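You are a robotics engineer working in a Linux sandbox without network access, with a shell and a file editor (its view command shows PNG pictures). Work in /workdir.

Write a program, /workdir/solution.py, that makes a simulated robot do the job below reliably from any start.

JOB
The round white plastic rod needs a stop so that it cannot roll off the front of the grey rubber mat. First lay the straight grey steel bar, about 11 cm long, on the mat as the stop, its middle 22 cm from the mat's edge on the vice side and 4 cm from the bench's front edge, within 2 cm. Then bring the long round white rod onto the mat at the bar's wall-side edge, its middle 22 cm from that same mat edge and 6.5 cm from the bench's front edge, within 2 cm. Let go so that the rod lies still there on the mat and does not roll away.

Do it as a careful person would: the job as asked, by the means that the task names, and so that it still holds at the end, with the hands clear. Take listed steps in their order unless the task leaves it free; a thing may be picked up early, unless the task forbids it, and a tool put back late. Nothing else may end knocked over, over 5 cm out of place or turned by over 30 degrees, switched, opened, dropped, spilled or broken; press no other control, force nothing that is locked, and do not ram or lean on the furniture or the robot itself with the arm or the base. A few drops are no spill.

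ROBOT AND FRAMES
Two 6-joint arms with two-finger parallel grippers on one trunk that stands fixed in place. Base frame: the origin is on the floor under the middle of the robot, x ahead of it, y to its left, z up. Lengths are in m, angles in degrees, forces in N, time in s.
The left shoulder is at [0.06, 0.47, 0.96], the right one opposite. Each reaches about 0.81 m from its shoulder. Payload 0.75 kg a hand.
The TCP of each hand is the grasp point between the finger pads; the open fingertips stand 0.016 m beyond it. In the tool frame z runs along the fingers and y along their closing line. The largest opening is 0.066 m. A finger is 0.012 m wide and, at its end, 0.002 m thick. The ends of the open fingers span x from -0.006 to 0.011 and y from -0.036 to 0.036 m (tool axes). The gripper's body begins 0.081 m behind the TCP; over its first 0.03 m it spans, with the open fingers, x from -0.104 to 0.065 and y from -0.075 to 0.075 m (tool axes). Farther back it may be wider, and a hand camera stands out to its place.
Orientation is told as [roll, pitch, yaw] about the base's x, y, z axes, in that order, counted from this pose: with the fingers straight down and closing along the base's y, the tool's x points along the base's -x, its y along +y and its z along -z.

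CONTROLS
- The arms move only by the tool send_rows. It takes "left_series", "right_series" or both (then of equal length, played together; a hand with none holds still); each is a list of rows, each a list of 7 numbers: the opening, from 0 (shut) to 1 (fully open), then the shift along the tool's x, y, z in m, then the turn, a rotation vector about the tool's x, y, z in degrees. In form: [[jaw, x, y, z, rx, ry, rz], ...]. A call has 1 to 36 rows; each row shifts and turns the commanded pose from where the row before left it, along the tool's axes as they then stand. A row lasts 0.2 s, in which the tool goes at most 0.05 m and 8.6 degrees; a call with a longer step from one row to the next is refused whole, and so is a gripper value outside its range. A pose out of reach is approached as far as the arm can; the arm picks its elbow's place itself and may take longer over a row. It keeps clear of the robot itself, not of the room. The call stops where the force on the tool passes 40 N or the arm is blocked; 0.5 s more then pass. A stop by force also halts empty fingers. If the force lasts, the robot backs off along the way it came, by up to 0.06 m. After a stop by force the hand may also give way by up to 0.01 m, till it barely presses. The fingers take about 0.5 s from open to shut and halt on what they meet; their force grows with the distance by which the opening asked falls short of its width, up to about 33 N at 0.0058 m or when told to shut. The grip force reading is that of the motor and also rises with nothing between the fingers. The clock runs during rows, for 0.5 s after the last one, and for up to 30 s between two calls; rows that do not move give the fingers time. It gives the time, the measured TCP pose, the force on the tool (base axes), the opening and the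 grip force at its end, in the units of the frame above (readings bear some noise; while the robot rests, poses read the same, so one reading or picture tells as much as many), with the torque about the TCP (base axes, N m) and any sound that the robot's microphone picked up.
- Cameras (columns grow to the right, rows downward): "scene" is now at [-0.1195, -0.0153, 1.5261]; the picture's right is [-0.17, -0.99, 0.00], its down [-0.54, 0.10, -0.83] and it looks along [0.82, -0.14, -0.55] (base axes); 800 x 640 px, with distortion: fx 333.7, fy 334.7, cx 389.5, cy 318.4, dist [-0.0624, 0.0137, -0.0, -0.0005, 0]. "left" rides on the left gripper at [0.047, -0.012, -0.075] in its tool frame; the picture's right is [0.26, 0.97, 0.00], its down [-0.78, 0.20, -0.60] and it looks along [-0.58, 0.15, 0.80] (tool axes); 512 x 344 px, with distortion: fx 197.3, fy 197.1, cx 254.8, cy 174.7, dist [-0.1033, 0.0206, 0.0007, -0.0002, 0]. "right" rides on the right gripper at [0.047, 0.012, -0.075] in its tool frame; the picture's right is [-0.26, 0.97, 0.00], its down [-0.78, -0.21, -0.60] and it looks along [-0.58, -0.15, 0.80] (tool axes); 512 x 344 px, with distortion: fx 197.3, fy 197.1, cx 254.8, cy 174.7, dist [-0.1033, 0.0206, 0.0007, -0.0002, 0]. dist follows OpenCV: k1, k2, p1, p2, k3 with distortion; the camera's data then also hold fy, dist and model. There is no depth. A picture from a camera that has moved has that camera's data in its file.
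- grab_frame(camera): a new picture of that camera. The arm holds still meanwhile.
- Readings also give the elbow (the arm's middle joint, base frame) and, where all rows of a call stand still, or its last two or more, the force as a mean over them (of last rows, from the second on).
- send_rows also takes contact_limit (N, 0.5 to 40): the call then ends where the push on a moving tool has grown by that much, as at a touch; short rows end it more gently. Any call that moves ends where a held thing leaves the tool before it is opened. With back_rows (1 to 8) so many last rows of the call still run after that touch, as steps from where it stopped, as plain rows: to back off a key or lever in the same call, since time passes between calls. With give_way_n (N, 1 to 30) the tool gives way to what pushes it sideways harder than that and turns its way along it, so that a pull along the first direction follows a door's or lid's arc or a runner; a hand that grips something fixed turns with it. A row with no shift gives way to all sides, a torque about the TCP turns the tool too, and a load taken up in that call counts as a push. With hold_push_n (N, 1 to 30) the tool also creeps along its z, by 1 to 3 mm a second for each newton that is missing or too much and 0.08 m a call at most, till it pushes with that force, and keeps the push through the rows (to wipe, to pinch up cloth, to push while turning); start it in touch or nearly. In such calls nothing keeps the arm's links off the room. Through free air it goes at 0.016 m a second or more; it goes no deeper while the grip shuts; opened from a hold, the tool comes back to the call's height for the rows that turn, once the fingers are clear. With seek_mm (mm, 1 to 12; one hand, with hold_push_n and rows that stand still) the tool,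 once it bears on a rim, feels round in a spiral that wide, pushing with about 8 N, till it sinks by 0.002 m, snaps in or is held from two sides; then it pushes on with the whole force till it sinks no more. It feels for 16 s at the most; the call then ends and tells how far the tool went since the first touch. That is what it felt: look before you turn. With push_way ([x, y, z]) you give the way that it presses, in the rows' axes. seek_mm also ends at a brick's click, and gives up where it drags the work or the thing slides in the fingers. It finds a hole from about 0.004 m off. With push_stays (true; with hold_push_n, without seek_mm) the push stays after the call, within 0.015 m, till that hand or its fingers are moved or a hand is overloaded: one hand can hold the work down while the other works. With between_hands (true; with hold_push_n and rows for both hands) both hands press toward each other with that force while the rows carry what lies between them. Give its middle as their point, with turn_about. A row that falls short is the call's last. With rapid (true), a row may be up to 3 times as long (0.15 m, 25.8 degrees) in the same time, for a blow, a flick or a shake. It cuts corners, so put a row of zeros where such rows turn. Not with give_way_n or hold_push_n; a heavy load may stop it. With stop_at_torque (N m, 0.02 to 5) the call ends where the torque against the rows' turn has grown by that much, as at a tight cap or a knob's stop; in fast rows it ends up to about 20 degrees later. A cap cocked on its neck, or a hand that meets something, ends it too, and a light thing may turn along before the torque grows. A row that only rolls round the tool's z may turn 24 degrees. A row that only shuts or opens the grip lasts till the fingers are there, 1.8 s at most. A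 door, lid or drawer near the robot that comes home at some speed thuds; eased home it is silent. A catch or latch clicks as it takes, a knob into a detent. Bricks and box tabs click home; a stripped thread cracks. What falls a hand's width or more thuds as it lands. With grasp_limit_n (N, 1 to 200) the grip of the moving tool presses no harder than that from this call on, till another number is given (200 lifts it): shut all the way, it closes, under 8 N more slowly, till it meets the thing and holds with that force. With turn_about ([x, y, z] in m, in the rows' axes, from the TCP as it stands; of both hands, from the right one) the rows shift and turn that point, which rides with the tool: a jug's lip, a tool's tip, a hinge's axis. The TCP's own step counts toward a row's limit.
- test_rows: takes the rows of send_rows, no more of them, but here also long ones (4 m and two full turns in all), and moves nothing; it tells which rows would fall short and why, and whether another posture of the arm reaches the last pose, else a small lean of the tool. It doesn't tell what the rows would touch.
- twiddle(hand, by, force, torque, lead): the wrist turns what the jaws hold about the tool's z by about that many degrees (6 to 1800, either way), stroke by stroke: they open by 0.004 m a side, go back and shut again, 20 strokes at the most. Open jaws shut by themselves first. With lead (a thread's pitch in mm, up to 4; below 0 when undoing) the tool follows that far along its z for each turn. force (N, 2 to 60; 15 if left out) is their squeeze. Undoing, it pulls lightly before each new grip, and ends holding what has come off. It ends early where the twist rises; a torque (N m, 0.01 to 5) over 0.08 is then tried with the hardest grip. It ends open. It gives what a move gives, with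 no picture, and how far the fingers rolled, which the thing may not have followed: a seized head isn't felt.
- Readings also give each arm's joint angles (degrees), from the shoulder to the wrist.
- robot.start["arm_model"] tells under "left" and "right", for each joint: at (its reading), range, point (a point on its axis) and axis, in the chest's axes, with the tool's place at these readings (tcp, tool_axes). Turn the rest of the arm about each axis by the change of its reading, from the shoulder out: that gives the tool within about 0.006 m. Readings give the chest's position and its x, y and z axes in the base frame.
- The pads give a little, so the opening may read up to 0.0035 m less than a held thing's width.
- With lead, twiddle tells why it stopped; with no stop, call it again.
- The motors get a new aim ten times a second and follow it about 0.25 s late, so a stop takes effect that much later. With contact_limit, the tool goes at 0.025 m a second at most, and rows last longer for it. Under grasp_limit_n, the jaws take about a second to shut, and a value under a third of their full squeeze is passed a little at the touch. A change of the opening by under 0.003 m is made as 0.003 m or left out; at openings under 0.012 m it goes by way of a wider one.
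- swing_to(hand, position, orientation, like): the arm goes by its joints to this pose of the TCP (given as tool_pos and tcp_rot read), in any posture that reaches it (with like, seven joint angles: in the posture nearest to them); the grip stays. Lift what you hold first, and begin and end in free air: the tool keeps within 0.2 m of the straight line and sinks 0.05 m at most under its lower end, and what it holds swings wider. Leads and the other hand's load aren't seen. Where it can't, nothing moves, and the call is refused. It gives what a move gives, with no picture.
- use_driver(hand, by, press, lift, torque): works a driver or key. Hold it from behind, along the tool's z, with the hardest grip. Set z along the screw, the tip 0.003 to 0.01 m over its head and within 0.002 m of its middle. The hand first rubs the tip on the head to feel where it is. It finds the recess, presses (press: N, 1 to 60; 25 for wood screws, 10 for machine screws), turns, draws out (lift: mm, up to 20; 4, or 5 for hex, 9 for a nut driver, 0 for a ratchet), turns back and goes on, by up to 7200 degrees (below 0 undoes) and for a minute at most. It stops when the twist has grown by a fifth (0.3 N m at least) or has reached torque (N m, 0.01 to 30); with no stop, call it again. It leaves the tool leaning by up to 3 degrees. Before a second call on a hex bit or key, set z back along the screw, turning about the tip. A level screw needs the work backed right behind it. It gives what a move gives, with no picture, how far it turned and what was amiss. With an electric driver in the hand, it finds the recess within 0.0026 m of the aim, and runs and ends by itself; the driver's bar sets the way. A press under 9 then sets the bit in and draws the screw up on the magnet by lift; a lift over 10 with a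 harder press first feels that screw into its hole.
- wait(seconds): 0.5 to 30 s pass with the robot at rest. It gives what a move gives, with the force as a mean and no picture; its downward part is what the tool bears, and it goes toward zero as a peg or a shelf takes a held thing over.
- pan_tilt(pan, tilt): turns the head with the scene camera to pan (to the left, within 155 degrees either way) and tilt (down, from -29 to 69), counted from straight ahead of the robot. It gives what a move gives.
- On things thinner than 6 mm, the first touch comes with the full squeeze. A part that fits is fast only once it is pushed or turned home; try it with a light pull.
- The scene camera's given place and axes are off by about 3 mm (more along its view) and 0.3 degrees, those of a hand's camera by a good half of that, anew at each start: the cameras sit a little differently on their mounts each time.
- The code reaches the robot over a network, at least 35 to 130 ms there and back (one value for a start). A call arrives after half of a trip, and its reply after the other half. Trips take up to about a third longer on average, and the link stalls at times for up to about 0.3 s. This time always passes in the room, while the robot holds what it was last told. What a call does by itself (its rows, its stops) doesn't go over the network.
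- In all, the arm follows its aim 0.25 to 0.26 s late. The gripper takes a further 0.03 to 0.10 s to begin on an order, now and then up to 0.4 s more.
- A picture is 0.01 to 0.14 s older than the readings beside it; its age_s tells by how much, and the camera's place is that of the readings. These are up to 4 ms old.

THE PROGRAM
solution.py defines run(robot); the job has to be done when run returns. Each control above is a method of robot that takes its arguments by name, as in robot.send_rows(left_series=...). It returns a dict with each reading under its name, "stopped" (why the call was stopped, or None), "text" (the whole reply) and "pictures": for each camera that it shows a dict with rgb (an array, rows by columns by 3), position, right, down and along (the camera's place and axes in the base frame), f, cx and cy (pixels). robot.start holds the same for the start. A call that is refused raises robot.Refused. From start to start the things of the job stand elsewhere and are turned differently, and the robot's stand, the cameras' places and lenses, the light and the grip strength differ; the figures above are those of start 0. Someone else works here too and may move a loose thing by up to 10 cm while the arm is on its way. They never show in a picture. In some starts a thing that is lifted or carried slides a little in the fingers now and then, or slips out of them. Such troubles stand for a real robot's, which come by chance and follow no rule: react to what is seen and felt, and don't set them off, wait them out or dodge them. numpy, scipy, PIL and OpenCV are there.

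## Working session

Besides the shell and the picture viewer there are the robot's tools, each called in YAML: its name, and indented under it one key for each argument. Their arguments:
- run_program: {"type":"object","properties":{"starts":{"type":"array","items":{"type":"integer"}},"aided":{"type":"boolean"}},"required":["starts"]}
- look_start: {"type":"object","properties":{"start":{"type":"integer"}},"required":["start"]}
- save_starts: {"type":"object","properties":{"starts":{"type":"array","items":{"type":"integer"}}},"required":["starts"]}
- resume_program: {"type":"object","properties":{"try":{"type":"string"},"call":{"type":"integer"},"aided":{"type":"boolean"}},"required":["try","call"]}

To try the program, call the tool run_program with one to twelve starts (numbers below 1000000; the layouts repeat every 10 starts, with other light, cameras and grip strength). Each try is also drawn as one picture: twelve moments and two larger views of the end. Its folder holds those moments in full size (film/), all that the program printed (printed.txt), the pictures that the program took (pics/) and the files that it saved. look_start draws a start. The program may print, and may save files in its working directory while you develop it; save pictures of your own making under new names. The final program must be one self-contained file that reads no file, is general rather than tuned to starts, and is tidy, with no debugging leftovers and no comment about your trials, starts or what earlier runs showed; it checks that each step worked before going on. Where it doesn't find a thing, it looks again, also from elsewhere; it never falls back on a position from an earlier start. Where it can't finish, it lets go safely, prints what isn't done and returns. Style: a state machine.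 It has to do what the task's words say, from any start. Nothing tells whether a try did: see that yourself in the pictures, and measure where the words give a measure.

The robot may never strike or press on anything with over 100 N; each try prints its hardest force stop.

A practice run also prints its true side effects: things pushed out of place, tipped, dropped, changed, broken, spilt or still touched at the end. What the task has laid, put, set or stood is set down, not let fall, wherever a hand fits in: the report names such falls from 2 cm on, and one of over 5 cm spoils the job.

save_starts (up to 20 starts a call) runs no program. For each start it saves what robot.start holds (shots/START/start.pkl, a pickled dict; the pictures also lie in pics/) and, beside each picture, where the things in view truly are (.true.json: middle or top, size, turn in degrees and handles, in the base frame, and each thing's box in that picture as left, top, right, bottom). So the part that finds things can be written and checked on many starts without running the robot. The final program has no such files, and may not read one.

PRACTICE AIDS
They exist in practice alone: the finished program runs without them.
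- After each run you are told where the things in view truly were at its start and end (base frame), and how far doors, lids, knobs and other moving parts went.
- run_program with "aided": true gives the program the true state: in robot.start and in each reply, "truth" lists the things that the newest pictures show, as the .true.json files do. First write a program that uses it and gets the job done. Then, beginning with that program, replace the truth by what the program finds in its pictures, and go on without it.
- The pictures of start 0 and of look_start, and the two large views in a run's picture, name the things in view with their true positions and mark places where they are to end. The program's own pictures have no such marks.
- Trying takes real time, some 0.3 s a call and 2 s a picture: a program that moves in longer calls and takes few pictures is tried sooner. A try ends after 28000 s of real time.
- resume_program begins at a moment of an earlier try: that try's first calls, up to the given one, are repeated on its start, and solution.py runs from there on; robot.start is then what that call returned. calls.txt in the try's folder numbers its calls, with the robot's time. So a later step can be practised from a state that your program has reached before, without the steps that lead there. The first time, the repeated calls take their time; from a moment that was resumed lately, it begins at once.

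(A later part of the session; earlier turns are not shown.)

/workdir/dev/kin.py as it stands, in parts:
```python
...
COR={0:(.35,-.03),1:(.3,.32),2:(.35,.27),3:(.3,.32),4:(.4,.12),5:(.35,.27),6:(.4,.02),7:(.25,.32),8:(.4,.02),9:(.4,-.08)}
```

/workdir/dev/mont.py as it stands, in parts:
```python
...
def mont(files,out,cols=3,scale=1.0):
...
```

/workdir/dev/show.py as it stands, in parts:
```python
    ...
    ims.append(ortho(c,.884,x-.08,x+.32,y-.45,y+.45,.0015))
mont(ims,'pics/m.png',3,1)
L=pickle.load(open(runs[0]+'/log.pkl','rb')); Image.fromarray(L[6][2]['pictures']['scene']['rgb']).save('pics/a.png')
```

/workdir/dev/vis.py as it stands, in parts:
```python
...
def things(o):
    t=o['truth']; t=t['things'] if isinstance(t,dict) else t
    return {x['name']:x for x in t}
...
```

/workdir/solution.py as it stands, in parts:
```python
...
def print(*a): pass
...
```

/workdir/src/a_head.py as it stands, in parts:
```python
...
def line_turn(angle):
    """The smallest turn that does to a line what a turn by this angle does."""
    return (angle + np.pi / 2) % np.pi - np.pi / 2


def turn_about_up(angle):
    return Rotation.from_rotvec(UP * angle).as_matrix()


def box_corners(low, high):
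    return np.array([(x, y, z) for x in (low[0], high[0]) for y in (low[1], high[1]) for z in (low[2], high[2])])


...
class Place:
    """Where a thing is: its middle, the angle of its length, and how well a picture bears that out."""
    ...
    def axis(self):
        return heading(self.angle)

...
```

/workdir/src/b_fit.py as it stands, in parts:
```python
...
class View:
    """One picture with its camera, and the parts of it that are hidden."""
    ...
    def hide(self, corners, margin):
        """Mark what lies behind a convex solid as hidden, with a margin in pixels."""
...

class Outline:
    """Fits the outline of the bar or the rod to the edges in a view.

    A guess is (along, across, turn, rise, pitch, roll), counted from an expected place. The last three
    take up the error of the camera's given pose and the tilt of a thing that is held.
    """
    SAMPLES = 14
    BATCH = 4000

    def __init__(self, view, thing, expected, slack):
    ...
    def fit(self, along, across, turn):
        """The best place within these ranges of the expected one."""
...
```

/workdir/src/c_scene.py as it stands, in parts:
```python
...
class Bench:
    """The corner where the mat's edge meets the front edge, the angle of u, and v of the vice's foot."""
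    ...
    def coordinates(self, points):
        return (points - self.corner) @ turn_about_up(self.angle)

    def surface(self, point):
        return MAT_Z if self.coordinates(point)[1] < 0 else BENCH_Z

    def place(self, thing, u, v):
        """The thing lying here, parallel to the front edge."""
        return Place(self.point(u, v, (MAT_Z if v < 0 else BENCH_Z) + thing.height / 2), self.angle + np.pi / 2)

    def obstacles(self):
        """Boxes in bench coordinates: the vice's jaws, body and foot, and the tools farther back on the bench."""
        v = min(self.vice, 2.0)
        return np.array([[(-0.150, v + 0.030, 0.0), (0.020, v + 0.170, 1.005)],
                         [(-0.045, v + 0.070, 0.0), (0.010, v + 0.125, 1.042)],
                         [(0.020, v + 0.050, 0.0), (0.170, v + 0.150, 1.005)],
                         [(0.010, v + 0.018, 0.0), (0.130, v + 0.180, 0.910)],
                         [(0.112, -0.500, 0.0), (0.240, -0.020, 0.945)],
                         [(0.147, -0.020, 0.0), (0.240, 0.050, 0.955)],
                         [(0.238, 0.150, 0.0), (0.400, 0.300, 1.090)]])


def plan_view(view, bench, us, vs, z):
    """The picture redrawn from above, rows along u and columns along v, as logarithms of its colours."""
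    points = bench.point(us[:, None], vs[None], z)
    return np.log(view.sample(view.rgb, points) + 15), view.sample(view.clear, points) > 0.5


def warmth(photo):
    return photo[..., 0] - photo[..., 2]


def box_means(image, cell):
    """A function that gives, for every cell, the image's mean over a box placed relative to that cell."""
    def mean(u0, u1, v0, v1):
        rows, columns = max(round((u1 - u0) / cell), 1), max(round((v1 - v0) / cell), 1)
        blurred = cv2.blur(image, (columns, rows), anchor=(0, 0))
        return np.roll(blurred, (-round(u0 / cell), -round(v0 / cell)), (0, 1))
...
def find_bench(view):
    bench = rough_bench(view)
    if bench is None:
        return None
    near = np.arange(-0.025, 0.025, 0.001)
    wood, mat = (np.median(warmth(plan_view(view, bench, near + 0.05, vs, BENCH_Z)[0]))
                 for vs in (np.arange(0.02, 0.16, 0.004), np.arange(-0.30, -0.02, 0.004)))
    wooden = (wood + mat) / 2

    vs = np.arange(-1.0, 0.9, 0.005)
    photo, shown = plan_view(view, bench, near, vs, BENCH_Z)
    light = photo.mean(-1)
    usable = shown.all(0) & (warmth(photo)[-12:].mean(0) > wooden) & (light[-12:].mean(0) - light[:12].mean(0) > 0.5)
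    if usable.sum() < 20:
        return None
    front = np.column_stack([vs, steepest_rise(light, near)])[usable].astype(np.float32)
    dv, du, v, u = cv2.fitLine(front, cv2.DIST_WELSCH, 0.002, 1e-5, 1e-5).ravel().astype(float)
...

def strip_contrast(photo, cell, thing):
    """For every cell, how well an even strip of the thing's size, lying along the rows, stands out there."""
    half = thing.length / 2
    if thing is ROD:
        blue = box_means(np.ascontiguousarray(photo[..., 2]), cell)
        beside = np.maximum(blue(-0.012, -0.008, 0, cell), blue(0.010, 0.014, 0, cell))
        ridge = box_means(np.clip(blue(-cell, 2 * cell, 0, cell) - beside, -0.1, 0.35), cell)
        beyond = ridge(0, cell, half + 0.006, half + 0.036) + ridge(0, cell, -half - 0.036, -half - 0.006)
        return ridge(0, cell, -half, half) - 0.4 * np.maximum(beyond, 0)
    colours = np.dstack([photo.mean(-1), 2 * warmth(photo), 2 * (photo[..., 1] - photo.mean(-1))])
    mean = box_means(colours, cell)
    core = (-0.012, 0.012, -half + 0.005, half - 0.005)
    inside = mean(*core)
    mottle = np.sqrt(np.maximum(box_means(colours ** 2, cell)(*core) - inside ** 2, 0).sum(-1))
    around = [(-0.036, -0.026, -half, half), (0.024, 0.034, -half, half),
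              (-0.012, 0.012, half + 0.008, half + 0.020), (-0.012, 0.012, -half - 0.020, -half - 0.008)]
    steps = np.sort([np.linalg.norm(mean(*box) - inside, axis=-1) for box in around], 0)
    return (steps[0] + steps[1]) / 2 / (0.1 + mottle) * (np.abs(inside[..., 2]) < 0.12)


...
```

```bash
cd /workdir && cat > dev/t_col.py <<'E'
import sys,time,pickle; sys.path.insert(0,'dev')
exec(''.join(open(f'src/{n}.py').read() for n in('a_head','b_fit','c_scene')))
from vis import things; from mont import mont; from kin import COR
np.set_printoptions(precision=2,suppress=True,linewidth=200)
runs={s:f'runs/003_start{s}' for s in(1,2,3,5,7)}; runs.update({s:f'runs/004_start{s}' for s in(0,4,6,8,9)})
def col(v,b,u,vv,du,dv,z=.888):
    p,_=plan_view(v,b,np.arange(u-du,u+du,.002),np.arange(vv-dv,vv+dv,.002),z)
    return np.median(np.dstack([p.mean(-1),warmth(p),p[...,1]-p.mean(-1)]).reshape(-1,3),0)
for s in range(10):
    L=pickle.load(open(runs[s]+'/log.pkl','rb')); T=things(L[0][2]); T.update(things(L[6][2]))
    v=View(L[8][2]['pictures']['scene']); b=find_bench(v); c=np.array(T['tarnished steel bar']['centre'])-[*COR[s],0]; r=np.array(T['long white rod']['centre'])-[*COR[s],0]
    m=col(v,b,.05,-.15,.03,.1); 
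    P=Outline(v,ROD,b.place(ROD,r[0],r[1]),(.001,.01,.01)).fit(.012,.008,.08); r=b.coordinates(P.middle)
    print(s,'mat',m,'wood',col(v,b,.1,.1,.1,.1)-m,'bar',col(v,b,c[0],c[1],.012,.05)-m,'hose',col(v,b,.115,-.36,.004,.02)-m,'rod',col(v,b,r[0],r[1],.002,.06,.884)-m,'plate',col(v,b,.16,.25,.01,.01)-m)
E
python dev/t_col.py
```

```text
0 mat [ 4.94 -0.09  0.01] wood [0.28 0.29 0.02] bar [0.06 0.22 0.01] hose [-0.19  0.8  -0.21] rod [ 0.62  0.11 -0.  ] plate [-0.21  0.04  0.  ]
1 mat [ 5.02 -0.13  0.01] wood [0.22 0.27 0.02] bar [-0.03  0.19  0.01] hose [-0.14  0.57 -0.16] rod [ 0.42  0.14 -0.  ] plate [-0.26  0.03  0.  ]
2 mat [ 4.97 -0.05  0.02] wood [0.23 0.29 0.02] bar [-0.01  0.21  0.01] hose [-0.16  0.59 -0.16] rod [ 0.5   0.09 -0.01] plate [-0.29  0.06  0.  ]
3 mat [ 4.88 -0.07 -0.01] wood [0.28 0.3  0.02] bar [-0.01  0.2   0.01] hose [-0.18  0.78 -0.2 ] rod [0.56 0.12 0.01] plate [-0.26  0.05 -0.  ]
4 mat [ 5.04 -0.11  0.  ] wood [0.25 0.29 0.02] bar [-0.05  0.25  0.01] hose [-0.22  0.84 -0.22] rod [ 0.53  0.12 -0.  ] plate [-0.29  0.04  0.  ]
5 mat [ 4.95 -0.14 -0.02] wood [0.21 0.29 0.02] bar [-0.1   0.24  0.01] hose [-0.15  0.7  -0.18] rod [0.52 0.14 0.01] plate [-0.29  0.05  0.  ]
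6 mat [ 5.   -0.09  0.  ] wood [0.26 0.3  0.02] bar [0.04 0.24 0.01] hose [-0.21  0.87 -0.22] rod [ 0.59  0.09 -0.  ] plate [-0.27  0.05  0.  ]
7 mat [ 4.94 -0.09  0.  ] wood [0.29 0.3  0.02] bar [0.05 0.23 0.01] hose [-0.09  0.12 -0.04] rod [0.59 0.11 0.  ] plate [-0.27  0.06  0.  ]
8 mat [ 4.99 -0.1   0.  ] wood [0.28 0.3  0.02] bar [0.12 0.17 0.01] hose [-0.21  0.87 -0.22] rod [ 0.6  0.1 -0. ] plate [-0.23  0.04 -0.  ]
9 mat [ 5.01 -0.11 -0.  ] wood [0.26 0.29 0.02] bar [0.02 0.23 0.01] hose [-0.25  0.9  -0.23] rod [0.56 0.11 0.  ] plate [-0.19  0.03  0.  ]
```

```bash
cd /workdir && python - <<'E'
s=open('src/c_scene.py').read()
i=s.index('def strip_contrast')
s=s[:i]+'''def surface_colours(view, bench):
    """The colours of the bare wood and of the mat in this picture."""
    us = np.arange(0.02, 0.10, 0.004)
    return [np.median(plan_view(view, bench, us, vs, BENCH_Z)[0], (0, 1))
            for vs in (np.arange(0.02, 0.20, 0.004), np.arange(-0.45, -0.02, 0.004))]


def strip_score(look, plain, cell, thing):
    """For every cell, how well a strip of the thing's look, lying along the rows, stands out there."""
    half = thing.length / 2
    look, plain = box_means(look, cell), box_means(plain, cell)
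    if thing is ROD:
        beside = np.maximum(look(-0.012, -0.008, 0, cell), look(0.010, 0.014, 0, cell))
        ridge = box_means(np.clip((look(-cell, 2 * cell, 0, cell) - beside) / 0.12, 0, 1), cell)
        inside = ridge(0, cell, -half, half)
        outside = (ridge(0, cell, half + 0.006, half + 0.036) + ridge(0, cell, -half - 0.036, -half - 0.006)) / 2
    else:
        inside = look(-0.014, 0.014, -half, half)
        outside = (look(-0.036, -0.026, -half, half) + look(0.024, 0.034, -half, half)
                   + look(-0.012, 0.012, half + 0.008, half + 0.028)
                   + look(-0.012, 0.012, -half - 0.028, -half - 0.008)) / 4
    return (inside - outside) * np.maximum(plain(-0.040, -0.010, -half, half), plain(0.010, 0.040, -half, half)) ** 2


def likely_places(view, bench, thing, count=3):
    """The few places between the vice and the middle of the mat that look most like the thing."""
    cell, size = 0.002, 440
    steps = (np.arange(size) - size / 2) * cell
    centre = bench.point(0.10, -0.06, 0.0)
    photo, _ = plan_view(view, Bench(centre, bench.angle), steps, steps, (BENCH_Z + MAT_Z + thing.height) / 2)
    wood, mat = surface_colours(view, bench)
    light, warm = (photo - mat).mean(-1), warmth(photo - mat) / warmth(wood - mat)
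    plain = (np.abs(light - 0.1) < 0.35) & (np.abs(warm - 0.7) < 1.1) & (np.abs((photo - mat)[..., 1] - light) < 0.06)
    look = photo[..., 2] if thing is ROD else plain * np.exp(-(light / 0.2) ** 2 - ((warm - 0.75) / 0.4) ** 2)
    u, v, _ = np.moveaxis(bench.coordinates(Bench(centre, bench.angle).point(steps[:, None], steps[None], 0.0)), -1, 0)
    allowed = (u > 0) & (u < 0.26) & (v > -0.40) & (v < min(bench.vice, 0.30))
    layers = np.dstack([look, plain, allowed]).astype(np.float32)
    found = []
    for turn in np.arange(-90, 90, 2.0):
        frame = Bench(centre, bench.angle + np.radians(turn))
        turned = cv2.warpAffine(layers, cv2.getRotationMatrix2D((size / 2, size / 2), turn, 1), (size, size))
        look, plain, allowed = cv2.split(turned)
        score = strip_score(look, plain, cell, thing) * allowed
        for i, j in np.argwhere((score == cv2.dilate(score, np.ones((15, 31)))) & (score > 0.15)):
            point = frame.point(steps[i], steps[j], 0.0)
            found.append(Place(point + UP * (bench.surface(point) + thing.height / 2), frame.angle + np.pi / 2, score[i, j]))
    places = []
    for place in sorted(found, key=lambda place: -place.score):
        if len(places) < count and all(np.linalg.norm(place.middle - other.middle) > 0.05 for other in places):
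            places.append(place)
    return places
'''
s=s.replace('''    wood, mat = (np.median(warmth(plan_view(view, bench, near + 0.05, vs, BENCH_Z)[0]))
                 for vs in (np.arange(0.02, 0.16, 0.004), np.arange(-0.30, -0.02, 0.004)))
    wooden = (wood + mat) / 2
''','''    wooden = np.mean([warmth(colour) for colour in surface_colours(view, bench)])
''')
open('src/c_scene.py','w').write(s)
E
python dev/t_scene.py | grep -v ' c '; cat > /tmp/rot.py <<'E'
import numpy as np, cv2
im=np.zeros((100,100),np.float32)
# frame turned +30deg: its v axis is (-sin,cos) in (u,v) = (row,col)
a=np.radians(30); im[int(round(50-40*np.sin(a))),int(round(50+40*np.cos(a)))]=1
for t in(30,-30): print(t,np.unravel_index(cv2.warpAffine(im,cv2.getRotationMatrix2D((50,50),t,1),(100,100)).argmax(),(100,100)))
E
python /tmp/rot.py
```

```text
    bar | 0.58 0.54 [1.1 0.5] 2 | 0.52 0.08 [ 69.2 -22.2] -0 | 0.51 0.25 [-53.5  -9.2] 43 1.7s
    rod | 1.00 0.77 [3.  3.3] 0 | 0.66 0.01 [ 159.9 -307.1] 14 | 0.62 0.30 [-18.8 -29.3] 3 1.2s
    bar | 0.43 0.54 [-5.7 -3.9] 0 | 0.38 0.07 [-82.2 -29.1] 15 | 0.38 0.41 [ 59.5 -53.6] -46 1.1s
    rod | 0.97 0.59 [-3.3 -1.2] 0 | 0.67 -0.11 [145.7 -84.6] 20 | 0.62 -0.09 [ 154.6 -265.3] 11 1.2s
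    bar | 0.52 0.62 [-2.2 -8.2] -1 | 0.47 0.23 [ 39.2 -42.7] -20 | 0.42 0.20 [-89.2 -43.5] 35 1.2s
    rod | 0.97 0.73 [ 0.9 -4.2] -0 | 0.63 -0.07 [-29.1 -36.7] 7 | 0.61 -0.25 [ 154.2 -135.8] 33 1.0s
    bar | 0.33 0.22 [ 47.7 -28.7] -8 | 0.31 0.60 [-109.4 -157.7] -1 | 0.29 0.42 [-174.  -140.9] 33 1.4s
    rod | 0.97 0.74 [ 7.  -0.1] 0 | 0.68 -0.18 [183.2 -84. ] 33 | 0.64 0.15 [-12.7 -69.4] -4 1.0s
    bar | 0.55 0.60 [0.1 3.7] -1 | 0.49 0.34 [71.2 -0.4] -2 | 0.48 0.50 [0.7 3.9] 4 1.4s
    rod | 1.00 0.70 [2.6 7.2] -0 | 0.57 0.07 [-28.8 -52.8] -4 | 0.56 0.05 [ 183.3 -148.3] 11 1.0s
    bar | 0.39 0.61 [6.7 2.2] -1 | 0.38 0.31 [-15.1  -3.9] -2 | 0.34 0.17 [-84.  -26.6] -4 1.1s
    rod | 1.00 0.75 [8.7 4.7] -0 | 0.63 0.17 [ -8.4 -56.4] 3 | 0.63 -0.14 [ 174.1 -104.2] 22 1.0s
    bar | 0.55 0.56 [-7.1  2. ] 0 | 0.50 0.31 [-65.  -22.8] 23 | 0.48 0.17 [ 47.2 -20.4] -5 1.6s
    rod | 0.96 0.72 [-4.6  2.9] 0 | 0.67 0.00 [-48.9  45.3] -3 | 0.66 -0.35 [ 24.8 -50.8] -13 1.5s
    bar | 0.63 0.56 [-8.5 -4. ] -1 | 0.56 0.45 [-66.3 -11.2] -3 | 0.56 0.14 [34.3 -7.5] 6 1.6s
    rod | 0.98 0.79 [-5.9  0.9] -1 | 0.66 0.07 [-35.9 -59.5] 2 | 0.64 -0.11 [ 159.3 -174.5] 18 1.4s
    bar | 0.37 0.59 [-3.3  3.2] -1 | 0.34 0.01 [46.  21.8] -11 | 0.32 0.57 [-43.1 -27.6] -2 1.2s
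    rod | 0.59 0.04 [ 195.6 -137.5] 1 | 0.56 -0.17 [174.4 -65.3] 12 | 0.54 0.42 [-18.9 -11.6] 0 1.0s
    bar | 0.55 0.56 [4.8 0.8] 0 | 0.52 0.16 [-40.2 -16.8] -5 | 0.49 0.26 [ 70.7 -23.7] -6 1.1s
    rod | 0.98 0.67 [7.5 1.3] -0 | 0.77 -0.19 [-22.4 -44.9] 18 | 0.60 0.09 [-37.5  21.9] -5 1.0s
30 (np.int64(15), np.int64(70))
-30 (np.int64(50), np.int64(90))
```

```bash
cd /workdir && sed -i 's/(size \/ 2, size \/ 2), turn, 1)/(size \/ 2, size \/ 2), -turn, 1)/' src/c_scene.py && cat > dev/t_look.py <<'E'
import sys,time,pickle; sys.path.insert(0,'dev')
exec(''.join(open(f'src/{n}.py').read() for n in('a_head','b_fit','c_scene')))
from vis import things; from mont import mont; from kin import COR
runs={s:f'runs/003_start{s}' for s in(1,2,3,5,7)}; runs.update({s:f'runs/004_start{s}' for s in(0,4,6,8,9)})
ims=[]
for s in (1,3,5,8):
    L=pickle.load(open(runs[s]+'/log.pkl','rb')); view=View(L[8][2]['pictures']['scene']); bench=find_bench(view)
    photo,_=plan_view(view,bench,np.arange(.26,-.04,-.002),np.arange(.3,-.3,-.002),.89)
    wood, mat = surface_colours(view, bench); print(wood-mat)
    light, warm = (photo - mat).mean(-1), warmth(photo - mat) / warmth(wood - mat)
    plain = (np.abs(light - 0.1) < 0.35) & (np.abs(warm - 0.7) < 1.1) & (np.abs((photo - mat)[..., 1] - light) < 0.06)
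    look = plain * np.exp(-(light / 0.2) ** 2 - ((warm - 0.75) / 0.4) ** 2)
    g=lambda a:np.repeat(np.clip(a*255,0,255).astype(np.uint8)[...,None],3,2)
    ims+=[np.clip(np.exp(photo)-15,0,255).astype(np.uint8),g(plain*1.),g(look),g(light+.5),g(warm/3+.3)]
mont(ims,'pics/m.png',5,1.25)
E
python dev/t_look.py
```

```text
[0.42010593 0.31169176 0.15456676]
[0.47769928 0.3581047  0.18623972]
[0.44817638 0.32423496 0.15282822]
[0.32122707 0.22944117 0.11433077]
```

View /workdir/pics/m.png

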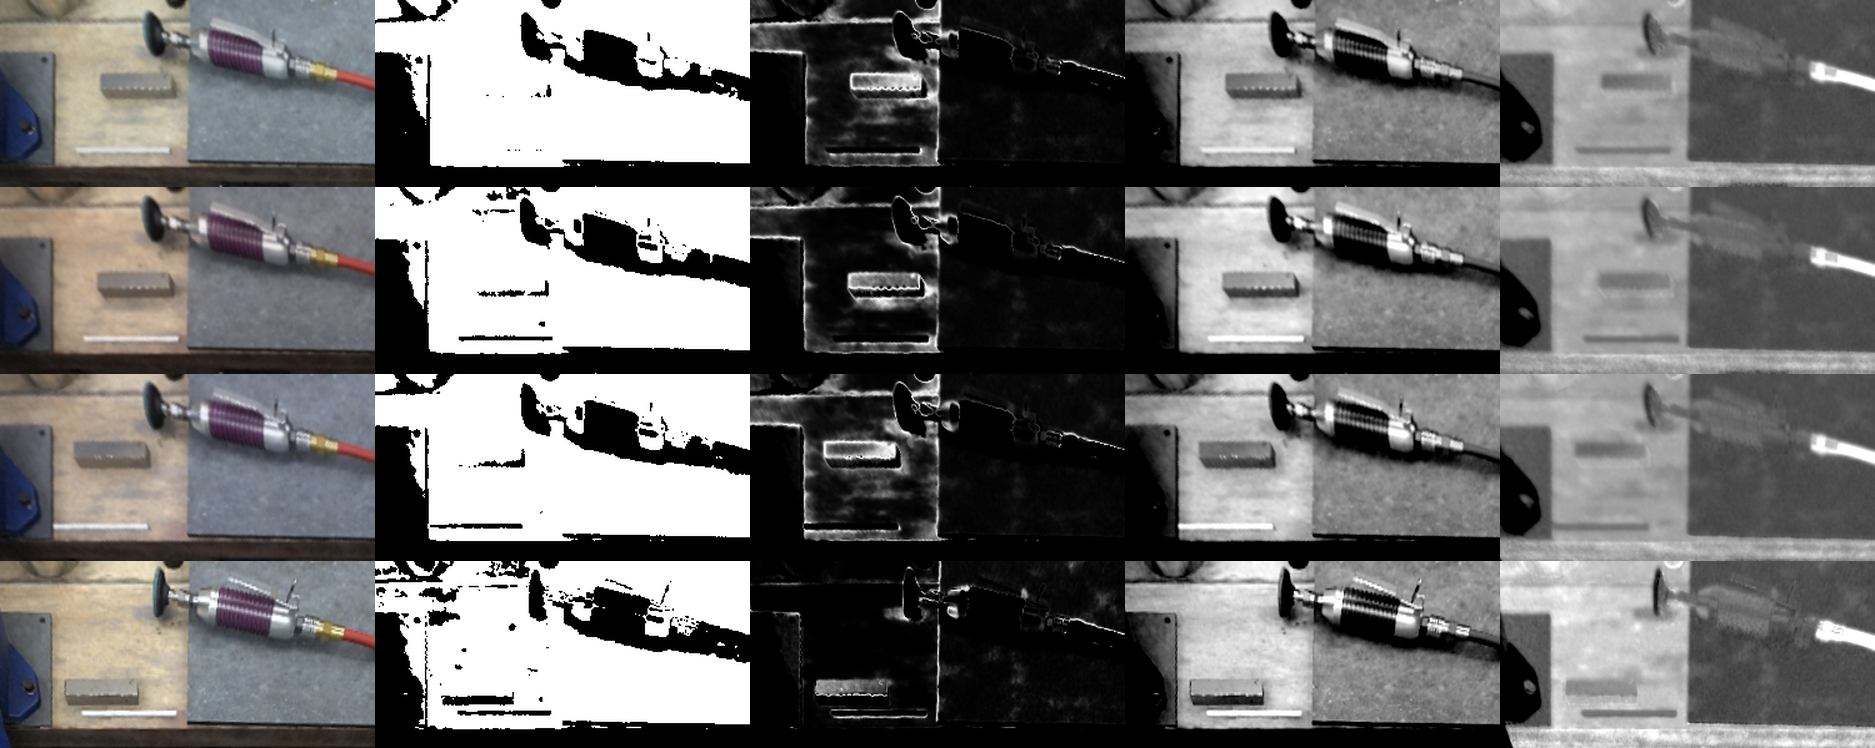

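```bash
cd /workdir && python - <<'E'
s=open('src/c_scene.py').read()
i=s.index('def surface_colours')
s=s[:i]+'''def surface_colours(view, bench):
    """The colours of the bare wood and of the mat in this picture."""
    us = np.arange(0.01, 0.19, 0.004)
    return [np.median(plan_view(view, bench, us, vs, BENCH_Z)[0], (0, 1))
            for vs in (np.arange(0.01, 0.20, 0.004), np.arange(-0.45, -0.02, 0.004))]


def rod_score(blue, grey, cell):
    """How well a thin white line of the rod's length, lying along the rows among grey things, fits each cell."""
    half = ROD.length / 2
    blue, grey = box_means(blue, cell), box_means(grey, cell)
    beside = np.maximum(blue(-0.012, -0.008, 0, cell), blue(0.010, 0.014, 0, cell))
    ridge = box_means(np.clip((blue(-cell, 2 * cell, 0, cell) - beside) / 0.12, 0, 1), cell)
    beyond = (ridge(0, cell, half + 0.006, half + 0.036) + ridge(0, cell, -half - 0.036, -half - 0.006)) / 2
    calm = np.maximum(grey(-0.040, -0.010, -half, half), grey(0.010, 0.040, -half, half))
    return (ridge(0, cell, -half, half) - beyond) * calm ** 2


def bar_score(odd, grey, cell):
    """How well a grey strip of the bar's size, lying along the rows with bare surface around, fits each cell."""
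    half = BAR.length / 2
    steel, odd = box_means(odd * grey, cell), box_means(odd, cell)
    around = [(-0.040, -0.026, -half, half), (0.024, 0.038, -half, half),
              (-0.016, 0.016, half + 0.008, half + 0.028), (-0.016, 0.016, -half - 0.028, -half - 0.008)]
    return steel(-0.018, 0.018, -half, half) - np.mean([odd(*box) for box in around], 0)


def likely_places(view, bench, thing, count=3):
    """The few places between the vice and the middle of the mat that look most like the thing."""
    cell, size = 0.002, 440
    steps = (np.arange(size) - size / 2) * cell
    square = Bench(bench.point(0.10, -0.06, 0.0), bench.angle)
    photo, _ = plan_view(view, square, steps, steps, (BENCH_Z + MAT_Z + thing.height) / 2)
    u, v, _ = np.moveaxis(bench.coordinates(square.point(steps[:, None], steps[None], 0.0)), -1, 0)
    wood, mat = surface_colours(view, bench)
    change = photo - np.where(v[..., None] > 0, wood, mat)
    odd = np.clip((np.hypot(change.mean(-1), 1.3 * warmth(change)) - 0.08) / 0.12, 0, 1)
    light, warm = (photo - mat).mean(-1), warmth(photo - mat)
    grey = (np.abs(light) < 0.5) & (np.abs(warm - 0.18) < 0.3) & (np.abs((photo - mat)[..., 1] - light) < 0.06)
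    allowed = (u > 0) & (u < 0.26) & (v > -0.40) & (v < min(bench.vice, 0.30))
    layers = np.dstack([photo[..., 2] if thing is ROD else odd, grey, allowed]).astype(np.float32)
    found = []
    for turn in np.arange(-90, 90, 2.0):
        frame = replace(square, angle=bench.angle + np.radians(turn))
        turned = cv2.warpAffine(layers, cv2.getRotationMatrix2D((size / 2, size / 2), -turn, 1), (size, size))
        look, grey, allowed = cv2.split(turned)
        score = (rod_score if thing is ROD else bar_score)(look, grey, cell) * allowed
        for i, j in np.argwhere((score == cv2.dilate(score, np.ones((15, 31)))) & (score > 0.15)):
            point = frame.point(steps[i], steps[j], 0.0)
            point[2] = bench.surface(point) + thing.height / 2
            found.append(Place(point, frame.angle + np.pi / 2, score[i, j]))
    places = []
    for place in sorted(found, key=lambda place: -place.score):
        if len(places) < count and all(np.linalg.norm(place.middle - other.middle) > 0.05 for other in places):
            places.append(place)
    return places
'''
open('src/c_scene.py','w').write(s)
E
python dev/t_scene.py | grep -v ' c '
```

```text
    bar | 0.89 0.54 [1.1 0.5] 2 | 0.41 0.39 [  61.4 -107.9] -27 | 0.41 0.35 [  6.4 120.5] -86 1.0s
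    rod | 1.00 0.76 [3.  3.3] 0 | 0.67 0.36 [ 125.  -346.3] -11 | 0.57 0.76 [4.3 2.9] -0 1.2s
    bar | 0.83 0.55 [-5.7 -3.9] 0 | 0.41 0.40 [ 34.8 -59.7] 70 | 0.40 0.29 [-20.1 146.4] -78 1.0s
    rod | 0.97 0.59 [-3.3 -1.2] 0 | 0.68 0.29 [ 188.8 -170.9] -21 | 0.67 0.47 [ 128.5 -274. ] -11 1.0s
    bar | 0.81 0.62 [-2.2 -8.2] -1 | 0.40 0.34 [ -5.5 132.4] -80 | 0.39 0.26 [165.9  60. ] 54 1.0s
    rod | 0.97 0.73 [ 0.9 -4.2] -0 | 0.62 0.28 [ 178.3 -211.2] -19 | 0.60 0.15 [ 159.7 -261.3] -21 1.0s
    bar | 0.74 0.62 [ 5.5 -3. ] -1 | 0.45 0.30 [ 17.6 143.1] -85 | 0.42 0.39 [  3.9 -26.7] -7 1.1s
    rod | 1.00 0.77 [ 7.  -0.1] 0 | 0.69 0.31 [ 205.  -156.1] -21 | 0.65 0.25 [ 189.8 -188.5] -25 1.0s
    bar | 0.91 0.60 [0.2 3.7] -1 | 0.46 0.22 [-8.6 38.1] -23 | 0.42 0.32 [-21.5 111. ] -85 1.5s
    rod | 1.00 0.70 [2.6 7.2] -0 | 0.58 0.30 [  3.3 -23.4] 1 | 0.57 0.24 [ 183.  -209.1] -24 1.5s
    bar | 0.95 0.60 [6.7 2.2] -1 | 0.40 0.33 [-11.5 111.5] -84 | 0.35 0.28 [157.8  36.3] 54 1.6s
    rod | 1.00 0.75 [8.7 4.7] -0 | 0.63 0.28 [ 207.1 -204.6] -21 | 0.61 0.22 [ 194.9 -233.4] -26 1.2s
    bar | 0.76 0.56 [-7.1  1.9] 0 | 0.42 0.28 [-10.3 152. ] -86 | 0.40 0.12 [-35.9 -61.6] -53 1.0s
    rod | 0.96 0.73 [-4.6  2.8] 0 | 0.66 0.17 [ -4.1 -34.1] 3 | 0.56 0.55 [ 107.7 -269. ] -13 1.1s
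    bar | 0.66 0.55 [-8.5 -4. ] -1 | 0.46 0.20 [12.4 57.6] -55 | 0.39 0.10 [-38.2 -79.4] -46 1.5s
    rod | 0.98 0.79 [-5.9  0.9] -1 | 0.67 0.33 [ 135.2 -273.2] -28 | 0.63 0.32 [ 164.4 -200.5] -14 1.6s
    bar | 0.55 0.59 [-3.2  3.2] -1 | 0.32 0.38 [ 120.8 -124. ] -43 | 0.31 0.19 [216.2  51.6] 76 1.2s
    rod | 0.99 0.78 [-1.4  3.3] -0 | 0.69 0.47 [ -2.1 -37.2] -4 | 0.62 0.37 [-1.6 43.4] 3 1.0s
    bar | 0.85 0.56 [4.8 0.8] 0 | 0.40 0.17 [-4.4 31.9] -24 | 0.35 0.45 [  46.  -167.7] 33 1.0s
    rod | 0.98 0.67 [7.5 1.3] -0 | 0.59 0.24 [ 7.8 58.2] -3 | 0.57 0.23 [184.7  -3.1] -1 1.0s
```

```bash
cd /workdir && cat >> src/c_scene.py <<'E'


def find_thing(view, bench, thing):
    """The likely place whose outline fits best, or None."""
    found = []
    for likely in likely_places(view, bench, thing):
        place = Outline(view, thing, likely, LYING).fit(0.012, 0.008, 0.08)
        if place.score > 0.4:
            found.append(replace(place, score=place.score + likely.score))
    best = max(found, key=lambda place: place.score, default=None)
    return best if best and best.score > (1.3 if thing is ROD else 0.95) else None
E
python - <<'E'
s=open('/workdir/src/b_fit.py').read()
s=s.replace('''class Outline:
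''','''# How far a fit may stray in rise, pitch and roll: for the head camera, and for a hand camera.
LYING = (0.0005, 0.005, 0.005)
SWAYING = (0.004, 0.06, 0.06)


class Outline:
''')
open('/workdir/src/b_fit.py','w').write(s)
E
cat > src/d_arm.py <<'E'


# ---------------------------------------------------------------- the arms

SIGN = {"left": 1, "right": -1}
FINGERS_DOWN = np.diag([-1.0, 1.0, -1.0])
WRIST_TO_TCP = 0.200
WRIST_REACH = 0.594


class Setback(Exception):
    """A step did not work as it should."""


@dataclass(frozen=True)
class Pose:
    position: np.ndarray
    axes: np.ndarray

    @property
    def wrist(self):
        return self.position - WRIST_TO_TCP * self.axes[:, 2]

    def shifted(self, shift):
        return Pose(self.position + shift, self.axes)

    def at_height(self, z):
        return self.shifted(UP * (z - self.position[2]))

    def points(self, in_tool_axes):
        return self.position + in_tool_axes @ self.axes.T

    def offset_to(self, other):
        """Shift and rotation vector, in base axes."""
        return np.r_[other.position - self.position, cv2.Rodrigues(other.axes @ self.axes.T)[0].ravel()]

    def line_to(self, other, shift, turn):
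        """Evenly spaced poses up to the other one, no farther apart than this shift and turn."""
        offset = self.offset_to(other)
        count = int(max(np.linalg.norm(offset[:3]) / shift, np.linalg.norm(offset[3:]) / turn)) + 1
        return [Pose(self.position + offset[:3] * share, cv2.Rodrigues(offset[3:] * share)[0] @ self.axes)
                for share in np.arange(1, count + 1) / count]


class Rig:
    """The robot and its newest readings."""

    def __init__(self, robot):
        self.robot, self.reading = robot, robot.start

    def do(self, control, **arguments):
        try:
            self.reading = getattr(self.robot, control)(**arguments)
        except self.robot.Refused as refusal:
            raise Setback(f"{control} was refused: {refusal}") from None

    def view(self, camera):
        return View(self.robot.grab_frame(camera=camera)["pictures"][camera])


class Arm:
    """Moves one hand to within about a millimetre in spite of its soft, sticky joints.

    A joint starts to move only once its command leads it by some lag, which depends on the way it is to go.
    Every move adds that lag to the command, and corrects its estimate from where the joints came to rest.
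    """
    SLACK = np.radians([0.10, 0.22, 0.45, 0.30, 0.25, 0.12])
    STILL = np.radians([0.05, 0.06, 0.08, 0.15, 0.12, 0.15])

    def __init__(self, rig, side):
        self.rig, self.side = rig, side
        start = rig.reading
        model = start["arm_model"][side]
        chest = Pose(np.array(start["chest position"]), np.array(start["chest axes"]).T)
        self.real_joints = np.linalg.norm(model["axis"], axis=1) > 0.5
        self.model_angles = np.radians(model["at"])[self.real_joints]
        self.pivots = chest.points(np.array(model["point"])[self.real_joints])
        hinges = np.array(model["axis"])[self.real_joints] @ chest.axes.T
        self.hinges = hinges / np.linalg.norm(hinges, axis=1, keepdims=True)
        self.model_tool = Pose(chest.points(np.array(model["tcp"])),
                               Rotation.from_matrix(chest.axes @ np.array(model["tool_axes"]).T).as_matrix())
        self.shoulder = self.pivots[1]
        self.aim = self.pose
        self.jaw = 1.0
        self.learned = np.zeros((2, 6))

    def read(self, name):
        return self.rig.reading[f"{self.side}_{name}"]

    @property
    def pose(self):
        turn = Rotation.from_euler("xyz", self.read("tcp_rot"), degrees=True).as_matrix()
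        return Pose(np.array(self.read("tool_pos"), float), turn @ FINGERS_DOWN)

    @property
    def opening(self):
        return self.read("grip_width")

    def forward(self, angles):
        """The tool's pose at these joint angles, and its Jacobian."""
        turn, shift, pivots, hinges = np.eye(3), np.zeros(3), [], []
        for hinge, pivot, angle in zip(self.hinges, self.pivots, angles - self.model_angles):
            pivots.append(turn @ pivot + shift)
            hinges.append(turn @ hinge)
            joint = cv2.Rodrigues(hinge * angle)[0]
            turn, shift = turn @ joint, shift + turn @ (pivot - joint @ pivot)
        pose = Pose(turn @ self.model_tool.position + shift, turn @ self.model_tool.axes)
        return pose, np.hstack([np.cross(hinges, pose.position - np.array(pivots)), hinges]).T

    def angles_for(self, pose, near=None):
        angles = np.radians(self.read("joint angles"))[self.real_joints] if near is None else near
        for _ in range(40):
            reached, jacobian = self.forward(angles)
            error = reached.offset_to(pose)
            if np.abs(error).max() < 1e-5:
                break
            step = np.linalg.solve(jacobian.T @ jacobian + 1e-6 * np.eye(6), jacobian.T @ error)
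            angles = angles + step * min(1, 0.2 / np.abs(step).max())
        return angles

    def lag(self, angles, way):
        """How far each command has to lead its joint. The shoulder's sag and friction grow with the reach."""
        reach = np.linalg.norm((self.forward(angles)[0].position - self.shoulder)[:2])
        lag = way * self.SLACK + np.where(way > 0, *self.learned)
        lag[1] += np.radians(0.75 - 3.1 * reach + way[1] * 1.83 * reach)
        return lag

    def within_reach(self, pose):
        """The pose, drawn level toward the shoulder as far as needed."""
        arm = pose.wrist - self.shoulder
        excess = 1 - np.sqrt(WRIST_REACH ** 2 - arm[2] ** 2) / np.linalg.norm(arm[:2])
        return pose.shifted(-max(excess, 0) * arm * [1, 1, 0])

    def send(self, aims, **options):
        rows = []
        for aim in aims:
            for step in self.aim.line_to(aim, 0.048, np.radians(8.3)):
                shift, turn = self.aim.offset_to(step).reshape(2, 3) @ self.aim.axes
                rows.append([self.jaw, *shift.tolist(), *np.degrees(turn).tolist()])
                self.aim = step
        for first in range(0, len(rows), 36):
            self.rig.do("send_rows", **{f"{self.side}_series": rows[first:first + 36]}, **options)
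            if self.rig.reading["stopped"]:
                self.aim = self.pose
                raise Setback(f"the {self.side} arm was stopped: {self.rig.reading['stopped']}")

    def move(self, goal, pace=0.025, free=True):
        """Go straight to the goal, by pace metres a row. Only a move through free air teaches the lags."""
        angles = self.angles_for(self.pose)
        lag = self.angles_for(self.aim) - angles
        way, aims = np.zeros(6), []
        for pose in self.pose.line_to(self.within_reach(goal), pace, np.radians(5)):
            target = self.angles_for(pose, angles)
            moving = np.abs(target - angles) > self.STILL
            way = np.where(moving, np.sign(target - angles), way)
            lag = np.where(moving, self.lag(target, way), lag)
            if not aims:
                aims.append(self.forward(angles + lag)[0])
            angles = np.where(moving, target, angles)
            aims.append(self.forward(angles + lag)[0])
        self.send(aims + aims[-1:])
        if free:
            reached = self.angles_for(self.pose)
            surprise = angles + lag - reached - self.lag(reached, way)
            self.learned += np.clip(surprise, -0.012, 0.012) * [way > 0, way < 0]

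    def settle(self, goal, pace=0.012, tolerance=0.0012):
        """Move, then correct until the hand is within the tolerance or will get no nearer."""
        goal = self.within_reach(goal)
        for _ in range(4):
            self.move(goal, pace)
            error = self.pose.offset_to(goal) * [1, 1, 0.5, 0.08, 0.08, 0.08]
            if np.linalg.norm(error) < tolerance:
                return
        if np.linalg.norm(error) > tolerance + 0.006:
            raise Setback(f"the {self.side} hand does not get to its place")

    def lower_to_touch(self, goal, depth):
        """Step down along the line through the goal till the hand rests on something; tells how high above the goal."""
        step = 0.003
        for z in np.arange(self.pose.position[2] - step, goal.position[2] - depth - 2 * step, -step):
            self.move(goal.at_height(z), free=False)
            if self.pose.position[2] - z > 0.0035:
                return self.pose.position[2] - goal.position[2]
        raise Setback("the hand found nothing to rest on")

    def set_opening(self, opening, **options):
        self.jaw = float(np.clip(opening / FULL_OPENING, 0, 1))
        self.send([self.aim] * 2, **options)

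    def swing(self, pose):
        """Go by the joints. The command is then known exactly, which it is not at the start or after a stop."""
        turn = Rotation.from_matrix(pose.axes @ FINGERS_DOWN).as_euler("xyz", degrees=True)
        self.rig.do("swing_to", hand=self.side, position=pose.position.tolist(), orientation=turn.tolist())
        self.aim = self.pose if self.rig.reading["stopped"] else pose

    def view(self):
        """A picture of the hand's camera, with the fingers hidden."""
        view = self.rig.view(self.side)
        for part in finger_parts(self.opening):
            view.hide(self.pose.points(part), 4)
        return view


def finger_parts(opening):
    return [(part + (0, opening / 2, 0)) * (1, side, 1) for part in (FINGER_WEDGE, FINGER_ROOT) for side in (1, -1)]
E
cat > src/e_plan.py <<'E'


# ---------------------------------------------------------------- planning

LANE = 0.076
LIFT = 0.022
TRANSIT_Z = 1.110
LEANS = np.radians(np.arange(0, 33, 2))
TILTS = np.radians([0, -3, 3, -6, 6])


@dataclass(frozen=True)
class Grip:
    """How a hand holds a thing: leaning along it toward its own shoulder, and tilted a little across it."""
    side: str
    lean: float
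    tilt: float

    def facing(self, place):
        """The same place, with its axis pointing to the arm's own side."""
        own = SIGN[self.side] * np.pi / 2
        return replace(place, angle=own + line_turn(place.angle - own))

    def pose(self, thing, place):
        """The fingers around the thing's middle, with their tips on the surface that it lies on."""
        axes = (turn_about_up(place.angle + np.pi) @ FINGERS_DOWN
                @ Rotation.from_euler("XY", [self.tilt, -self.lean]).as_matrix())
        depth = TIP - (thing.height / 2 - 0.006 * np.sin(self.lean)) / np.cos(self.lean)
        return Pose(place.middle - depth * axes[:, 2], axes)


@dataclass(frozen=True)
class Move:
    """One carry by one arm."""
    cost: float
    pick: Grip
    put: Grip
    source: Place
    target: Place


def gap_between(thing, place, other_thing, other_place):
    """The free space between two lying things."""
    lines = [p.middle[:2] + np.linspace(-0.5, 0.5, 40)[:, None] * t.length * p.axis[:2]
             for t, p in ((thing, place), (other_thing, other_place))]
    return np.linalg.norm(lines[0][:, None] - lines[1], axis=-1).min() - (thing.width + other_thing.width) / 2


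class Planner:
    """Chooses the arm and its grip, and a place to change hands where one arm cannot do it all."""
    CHANGE_OF_HANDS = 8.0

    def __init__(self, bench, arms, thing):
        self.bench, self.arms, self.thing = bench, arms, thing
        self.boxes = bench.obstacles()
        wrist = box_corners((-0.035, -0.035, -0.125), (0.035, 0.035, -0.230))
        parts = finger_parts(thing.width + 0.016) + [HAND_BODY, HAND_CAMERA, HAND_BRACKET, wrist]
        self.hand = np.unique(np.vstack([((part[:, None] + part) / 2).reshape(-1, 3) for part in parts]), axis=0)

    def clearance(self, arm, pose):
        """The least distance of the hand and of the forearm's underside from the obstacles."""
        inward = (arm.shoulder - pose.wrist) * [1, 1, 0]
        forearm = pose.wrist - 0.025 * UP + np.linspace(0, 0.25, 12)[:, None] * (inward / np.linalg.norm(inward) + 0.08 * UP)
        points = self.bench.coordinates(np.vstack([pose.points(self.hand), forearm]))[:, None]
        outside = np.maximum(np.maximum(self.boxes[:, 0] - points, points - self.boxes[:, 1]), 0)
        return np.linalg.norm(outside, axis=-1).min()

    def strain(self, grip, place):
        arm, pose = self.arms[grip.side], grip.pose(self.thing, grip.facing(place))
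        span = np.linalg.norm(pose.wrist + 0.03 * UP - arm.shoulder)
        if not 0.2 < span < WRIST_REACH - 0.003:
            return np.inf
        clearance = self.clearance(arm, pose)
        if clearance < 0.002:
            return np.inf
        return ((max(span - 0.565, 0) / 0.02) ** 2 + (max(0.02 - clearance, 0) / 0.008) ** 2
                + (np.degrees(grip.lean) / 25) ** 2 + (np.degrees(grip.tilt) / 5) ** 2)

    def strains(self, side, place):
        return np.array([[self.strain(Grip(side, lean, tilt), place) for tilt in TILTS] for lean in LEANS])

    def carry(self, side, source, at_source, target, at_target):
        """The best carry by one arm. The thing stays level only if the lean is the same at both ends."""
        costs = at_source.min(1) + at_target.min(1)
        best = np.argmin(costs)
        pick, put = (Grip(side, LEANS[best], TILTS[np.argmin(strains[best])]) for strains in (at_source, at_target))
        return Move(costs[best], pick, put, pick.facing(source), put.facing(target))

    def first_move(self, source, goal, neighbour):
        """The first carry of the easiest way from the source to the goal, or None."""
        at_source = {side: self.strains(side, source) for side in SIGN}
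        at_goal = {side: self.strains(side, goal) for side in SIGN}
        best = min((self.carry(side, source, at_source[side], goal, at_goal[side]) for side in SIGN),
                   key=lambda move: move.cost)
        if best.cost > self.CHANGE_OF_HANDS:
            for midway in self.midway_places(neighbour):
                at_midway = {side: self.strains(side, midway) for side in SIGN}
                for giver, taker in (("left", "right"), ("right", "left")):
                    first = self.carry(giver, source, at_source[giver], midway, at_midway[giver])
                    second = self.carry(taker, midway, at_midway[taker], goal, at_goal[taker])
                    cost = first.cost + second.cost + self.CHANGE_OF_HANDS
                    if cost < best.cost:
                        best = replace(first, cost=cost)
        return best if np.isfinite(best.cost) else None

    def midway_places(self, neighbour):
        """Places wholly on the mat or wholly on the wood, with room for the fingers."""
        nearest = self.thing.length / 2 + 0.015
        for u in (LANE, LANE + 0.02):
            for v in np.r_[nearest, -nearest - np.arange(0, 0.2, 0.025)]:
                place = self.bench.place(self.thing, u, v)
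                if neighbour is None or gap_between(self.thing, place, *neighbour) > 0.018:
                    yield place
E
cat > dev/t_plan.py <<'E'
import sys,time,pickle; sys.path.insert(0,'dev')
import os; os.environ['OPENBLAS_NUM_THREADS']='1'
exec(''.join(open(f'src/{n}.py').read() for n in('a_head','b_fit','c_scene','d_arm','e_plan')))
from vis import things; from kin import COR
runs={s:f'runs/003_start{s}' for s in(1,2,3,5,7)}; runs.update({s:f'runs/004_start{s}' for s in(0,4,6,8,9)})
class R: pass
for s in range(10):
    L=pickle.load(open(runs[s]+'/log.pkl','rb')); T=things(L[0][2]); T.update(things(L[6][2]))
    r=R(); r.start=L[0][2]; rig=Rig(r); arms={h:Arm(rig,h) for h in SIGN}
    b=Bench(np.array([COR[s][0],COR[s][1]-.004,0]),0.,.226)
    P={BAR:Place(np.array(T['tarnished steel bar']['centre']),np.pi/2),ROD:Place(np.array(T['long white rod']['centre']),np.pi/2)}
    for th,ot in((BAR,ROD),(ROD,BAR)):
        out='%d %s'%(s,th.name[-3:]); t0=time.time(); pl=Planner(b,arms,th); g=b.place(th,*th.goal)
        for k in range(3):
            m=pl.first_move(P[th],g,(ot,P[ot]))
            if m is None: out+=' NONE'; break
            a=arms[m.pick.side]; p1,p2=m.pick.pose(th,m.source),m.put.pose(th,m.target)
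            out+=' | %s c%.1f lean %.0f tilt %.0f %.0f to %s span %.3f %.3f clr %.3f %.3f'%(m.pick.side,m.cost,*np.degrees([m.pick.lean,m.pick.tilt,m.put.tilt]),b.coordinates(m.target.middle)[:2].round(3),*[np.linalg.norm(p.wrist+.03*UP-a.shoulder) for p in(p1,p2)],pl.clearance(a,p1),pl.clearance(a,p2))
            P[th]=m.target
            if np.linalg.norm(m.target.middle-g.middle)<1e-3: break
        print(out,'%.1fs'%(time.time()-t0))
E
python dev/t_plan.py
```

```text
0 bar NONE 0.6s
0 rod NONE 0.5s
1 bar | left c2.5 lean 8 tilt 0 -3 to [ 0.04 -0.22] span 0.401 0.470 clr 0.016 0.010 0.1s
1 rod NONE 0.6s
2 bar | left c1.8 lean 4 tilt 0 -3 to [ 0.04 -0.22] span 0.445 0.547 clr 0.017 0.011 0.1s
2 rod NONE 0.6s
3 bar | left c2.2 lean 6 tilt 0 -3 to [ 0.04 -0.22] span 0.384 0.476 clr 0.016 0.011 0.1s
3 rod NONE 0.6s
4 bar NONE 0.5s
4 rod NONE 0.5s
5 bar | left c1.7 lean 0 tilt -3 -3 to [ 0.04 -0.22] span 0.450 0.558 clr 0.017 0.013 0.1s
5 rod NONE 0.4s
6 bar NONE 0.3s
6 rod NONE 0.3s
7 bar | left c1.2 lean 0 tilt 0 -3 to [ 0.04 -0.22] span 0.335 0.467 clr 0.028 0.013 0.0s
7 rod NONE 0.4s
8 bar NONE 0.3s
8 rod NONE 0.3s
9 bar NONE 0.3s
9 rod NONE 0.3s
```

```bash
cd /workdir && python - <<'E'
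s=open('src/c_scene.py').read()
s=s.replace('''                         [(0.112, -0.500, 0.0), (0.240, -0.020, 0.945)],
                         [(0.147, -0.020, 0.0), (0.240, 0.050, 0.955)],
''','''                         [(0.112, -0.500, 0.0), (0.240, -0.110, 0.920)],
                         [(0.130, -0.180, 0.0), (0.240, -0.020, 0.950)],
                         [(0.147, -0.020, 0.0), (0.240, 0.050, 0.950)],
''')
open('src/c_scene.py','w').write(s)
s=open('src/e_plan.py').read()
s=s.replace("parts = finger_parts(thing.width + 0.016) + [HAND_BODY,","parts = finger_parts(FINGER_WEDGE, thing.width + 0.016) + [HAND_BODY,")
open('src/e_plan.py','w').write(s)
s=open('src/d_arm.py').read()
s=s.replace("for part in finger_parts(self.opening):","for part in finger_parts(FINGER_WEDGE, self.opening) + finger_parts(FINGER_ROOT, self.opening):")
s=s.replace('''def finger_parts(opening):
    return [(part + (0, opening / 2, 0)) * (1, side, 1) for part in (FINGER_WEDGE, FINGER_ROOT) for side in (1, -1)]''','''def finger_parts(part, opening):
    """This part of both fingers, in tool axes."""
    return [(part + (0, opening / 2, 0)) * (1, side, 1) for side in (1, -1)]''')
open('src/d_arm.py','w').write(s)
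E
python dev/t_plan.py
```

```text
0 bar | left c12.6 lean 8 tilt 0 0 to [0.076 0.073] span 0.560 0.568 clr 0.043 0.020 | right c4.3 lean 18 tilt 6 0 to [ 0.04 -0.22] span 0.584 0.399 clr 0.012 0.034 0.5s
0 rod | right c3.4 lean 30 tilt 0 0 to [ 0.065 -0.22 ] span 0.577 0.400 clr 0.046 0.018 0.0s
1 bar | left c0.3 lean 10 tilt 0 0 to [ 0.04 -0.22] span 0.400 0.471 clr 0.019 0.022 0.1s
1 rod | left c0.1 lean 0 tilt 0 0 to [ 0.065 -0.22 ] span 0.315 0.513 clr 0.054 0.018 0.0s
2 bar | left c0.1 lean 4 tilt 0 0 to [ 0.04 -0.22] span 0.445 0.554 clr 0.019 0.026 0.1s
2 rod | left c0.2 lean 4 tilt 0 0 to [ 0.065 -0.22 ] span 0.369 0.569 clr 0.046 0.018 0.0s
3 bar | left c0.3 lean 8 tilt 0 0 to [ 0.04 -0.22] span 0.382 0.477 clr 0.018 0.023 0.1s
3 rod | left c0.1 lean 0 tilt 0 0 to [ 0.065 -0.22 ] span 0.315 0.513 clr 0.053 0.018 0.1s
4 bar | left c20.3 lean 10 tilt 0 -6 to [ 0.076 -0.073] span 0.531 0.581 clr 0.034 0.013 | right c9.0 lean 32 tilt 6 0 to [ 0.04 -0.22] span 0.584 0.480 clr 0.005 0.027 0.5s
4 rod | left c17.1 lean 16 tilt 0 -6 to [ 0.076 -0.091] span 0.443 0.577 clr 0.043 0.017 | right c6.4 lean 28 tilt 6 0 to [ 0.065 -0.22 ] span 0.579 0.507 clr 0.009 0.018 0.3s
5 bar | left c0.0 lean 0 tilt 0 0 to [ 0.04 -0.22] span 0.459 0.565 clr 0.026 0.029 0.0s
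5 rod | left c0.2 lean 4 tilt 0 0 to [ 0.065 -0.22 ] span 0.354 0.569 clr 0.044 0.018 0.0s
6 bar NONE 0.3s
6 rod NONE 0.2s
7 bar | left c0.0 lean 0 tilt 0 0 to [ 0.04 -0.22] span 0.335 0.472 clr 0.032 0.029 0.0s
7 rod | left c0.1 lean 0 tilt 0 0 to [ 0.065 -0.22 ] span 0.277 0.485 clr 0.055 0.018 0.0s
8 bar NONE 0.3s
8 rod NONE 0.3s
9 bar | left c22.0 lean 30 tilt 0 -3 to [0.096 0.073] span 0.583 0.586 clr 0.014 0.018 | right c8.3 lean 24 tilt 6 0 to [ 0.04 -0.22] span 0.579 0.419 clr 0.003 0.033 0.5s
9 rod | right c3.0 lean 26 tilt 3 0 to [ 0.065 -0.22 ] span 0.577 0.440 clr 0.026 0.018 0.0s
```

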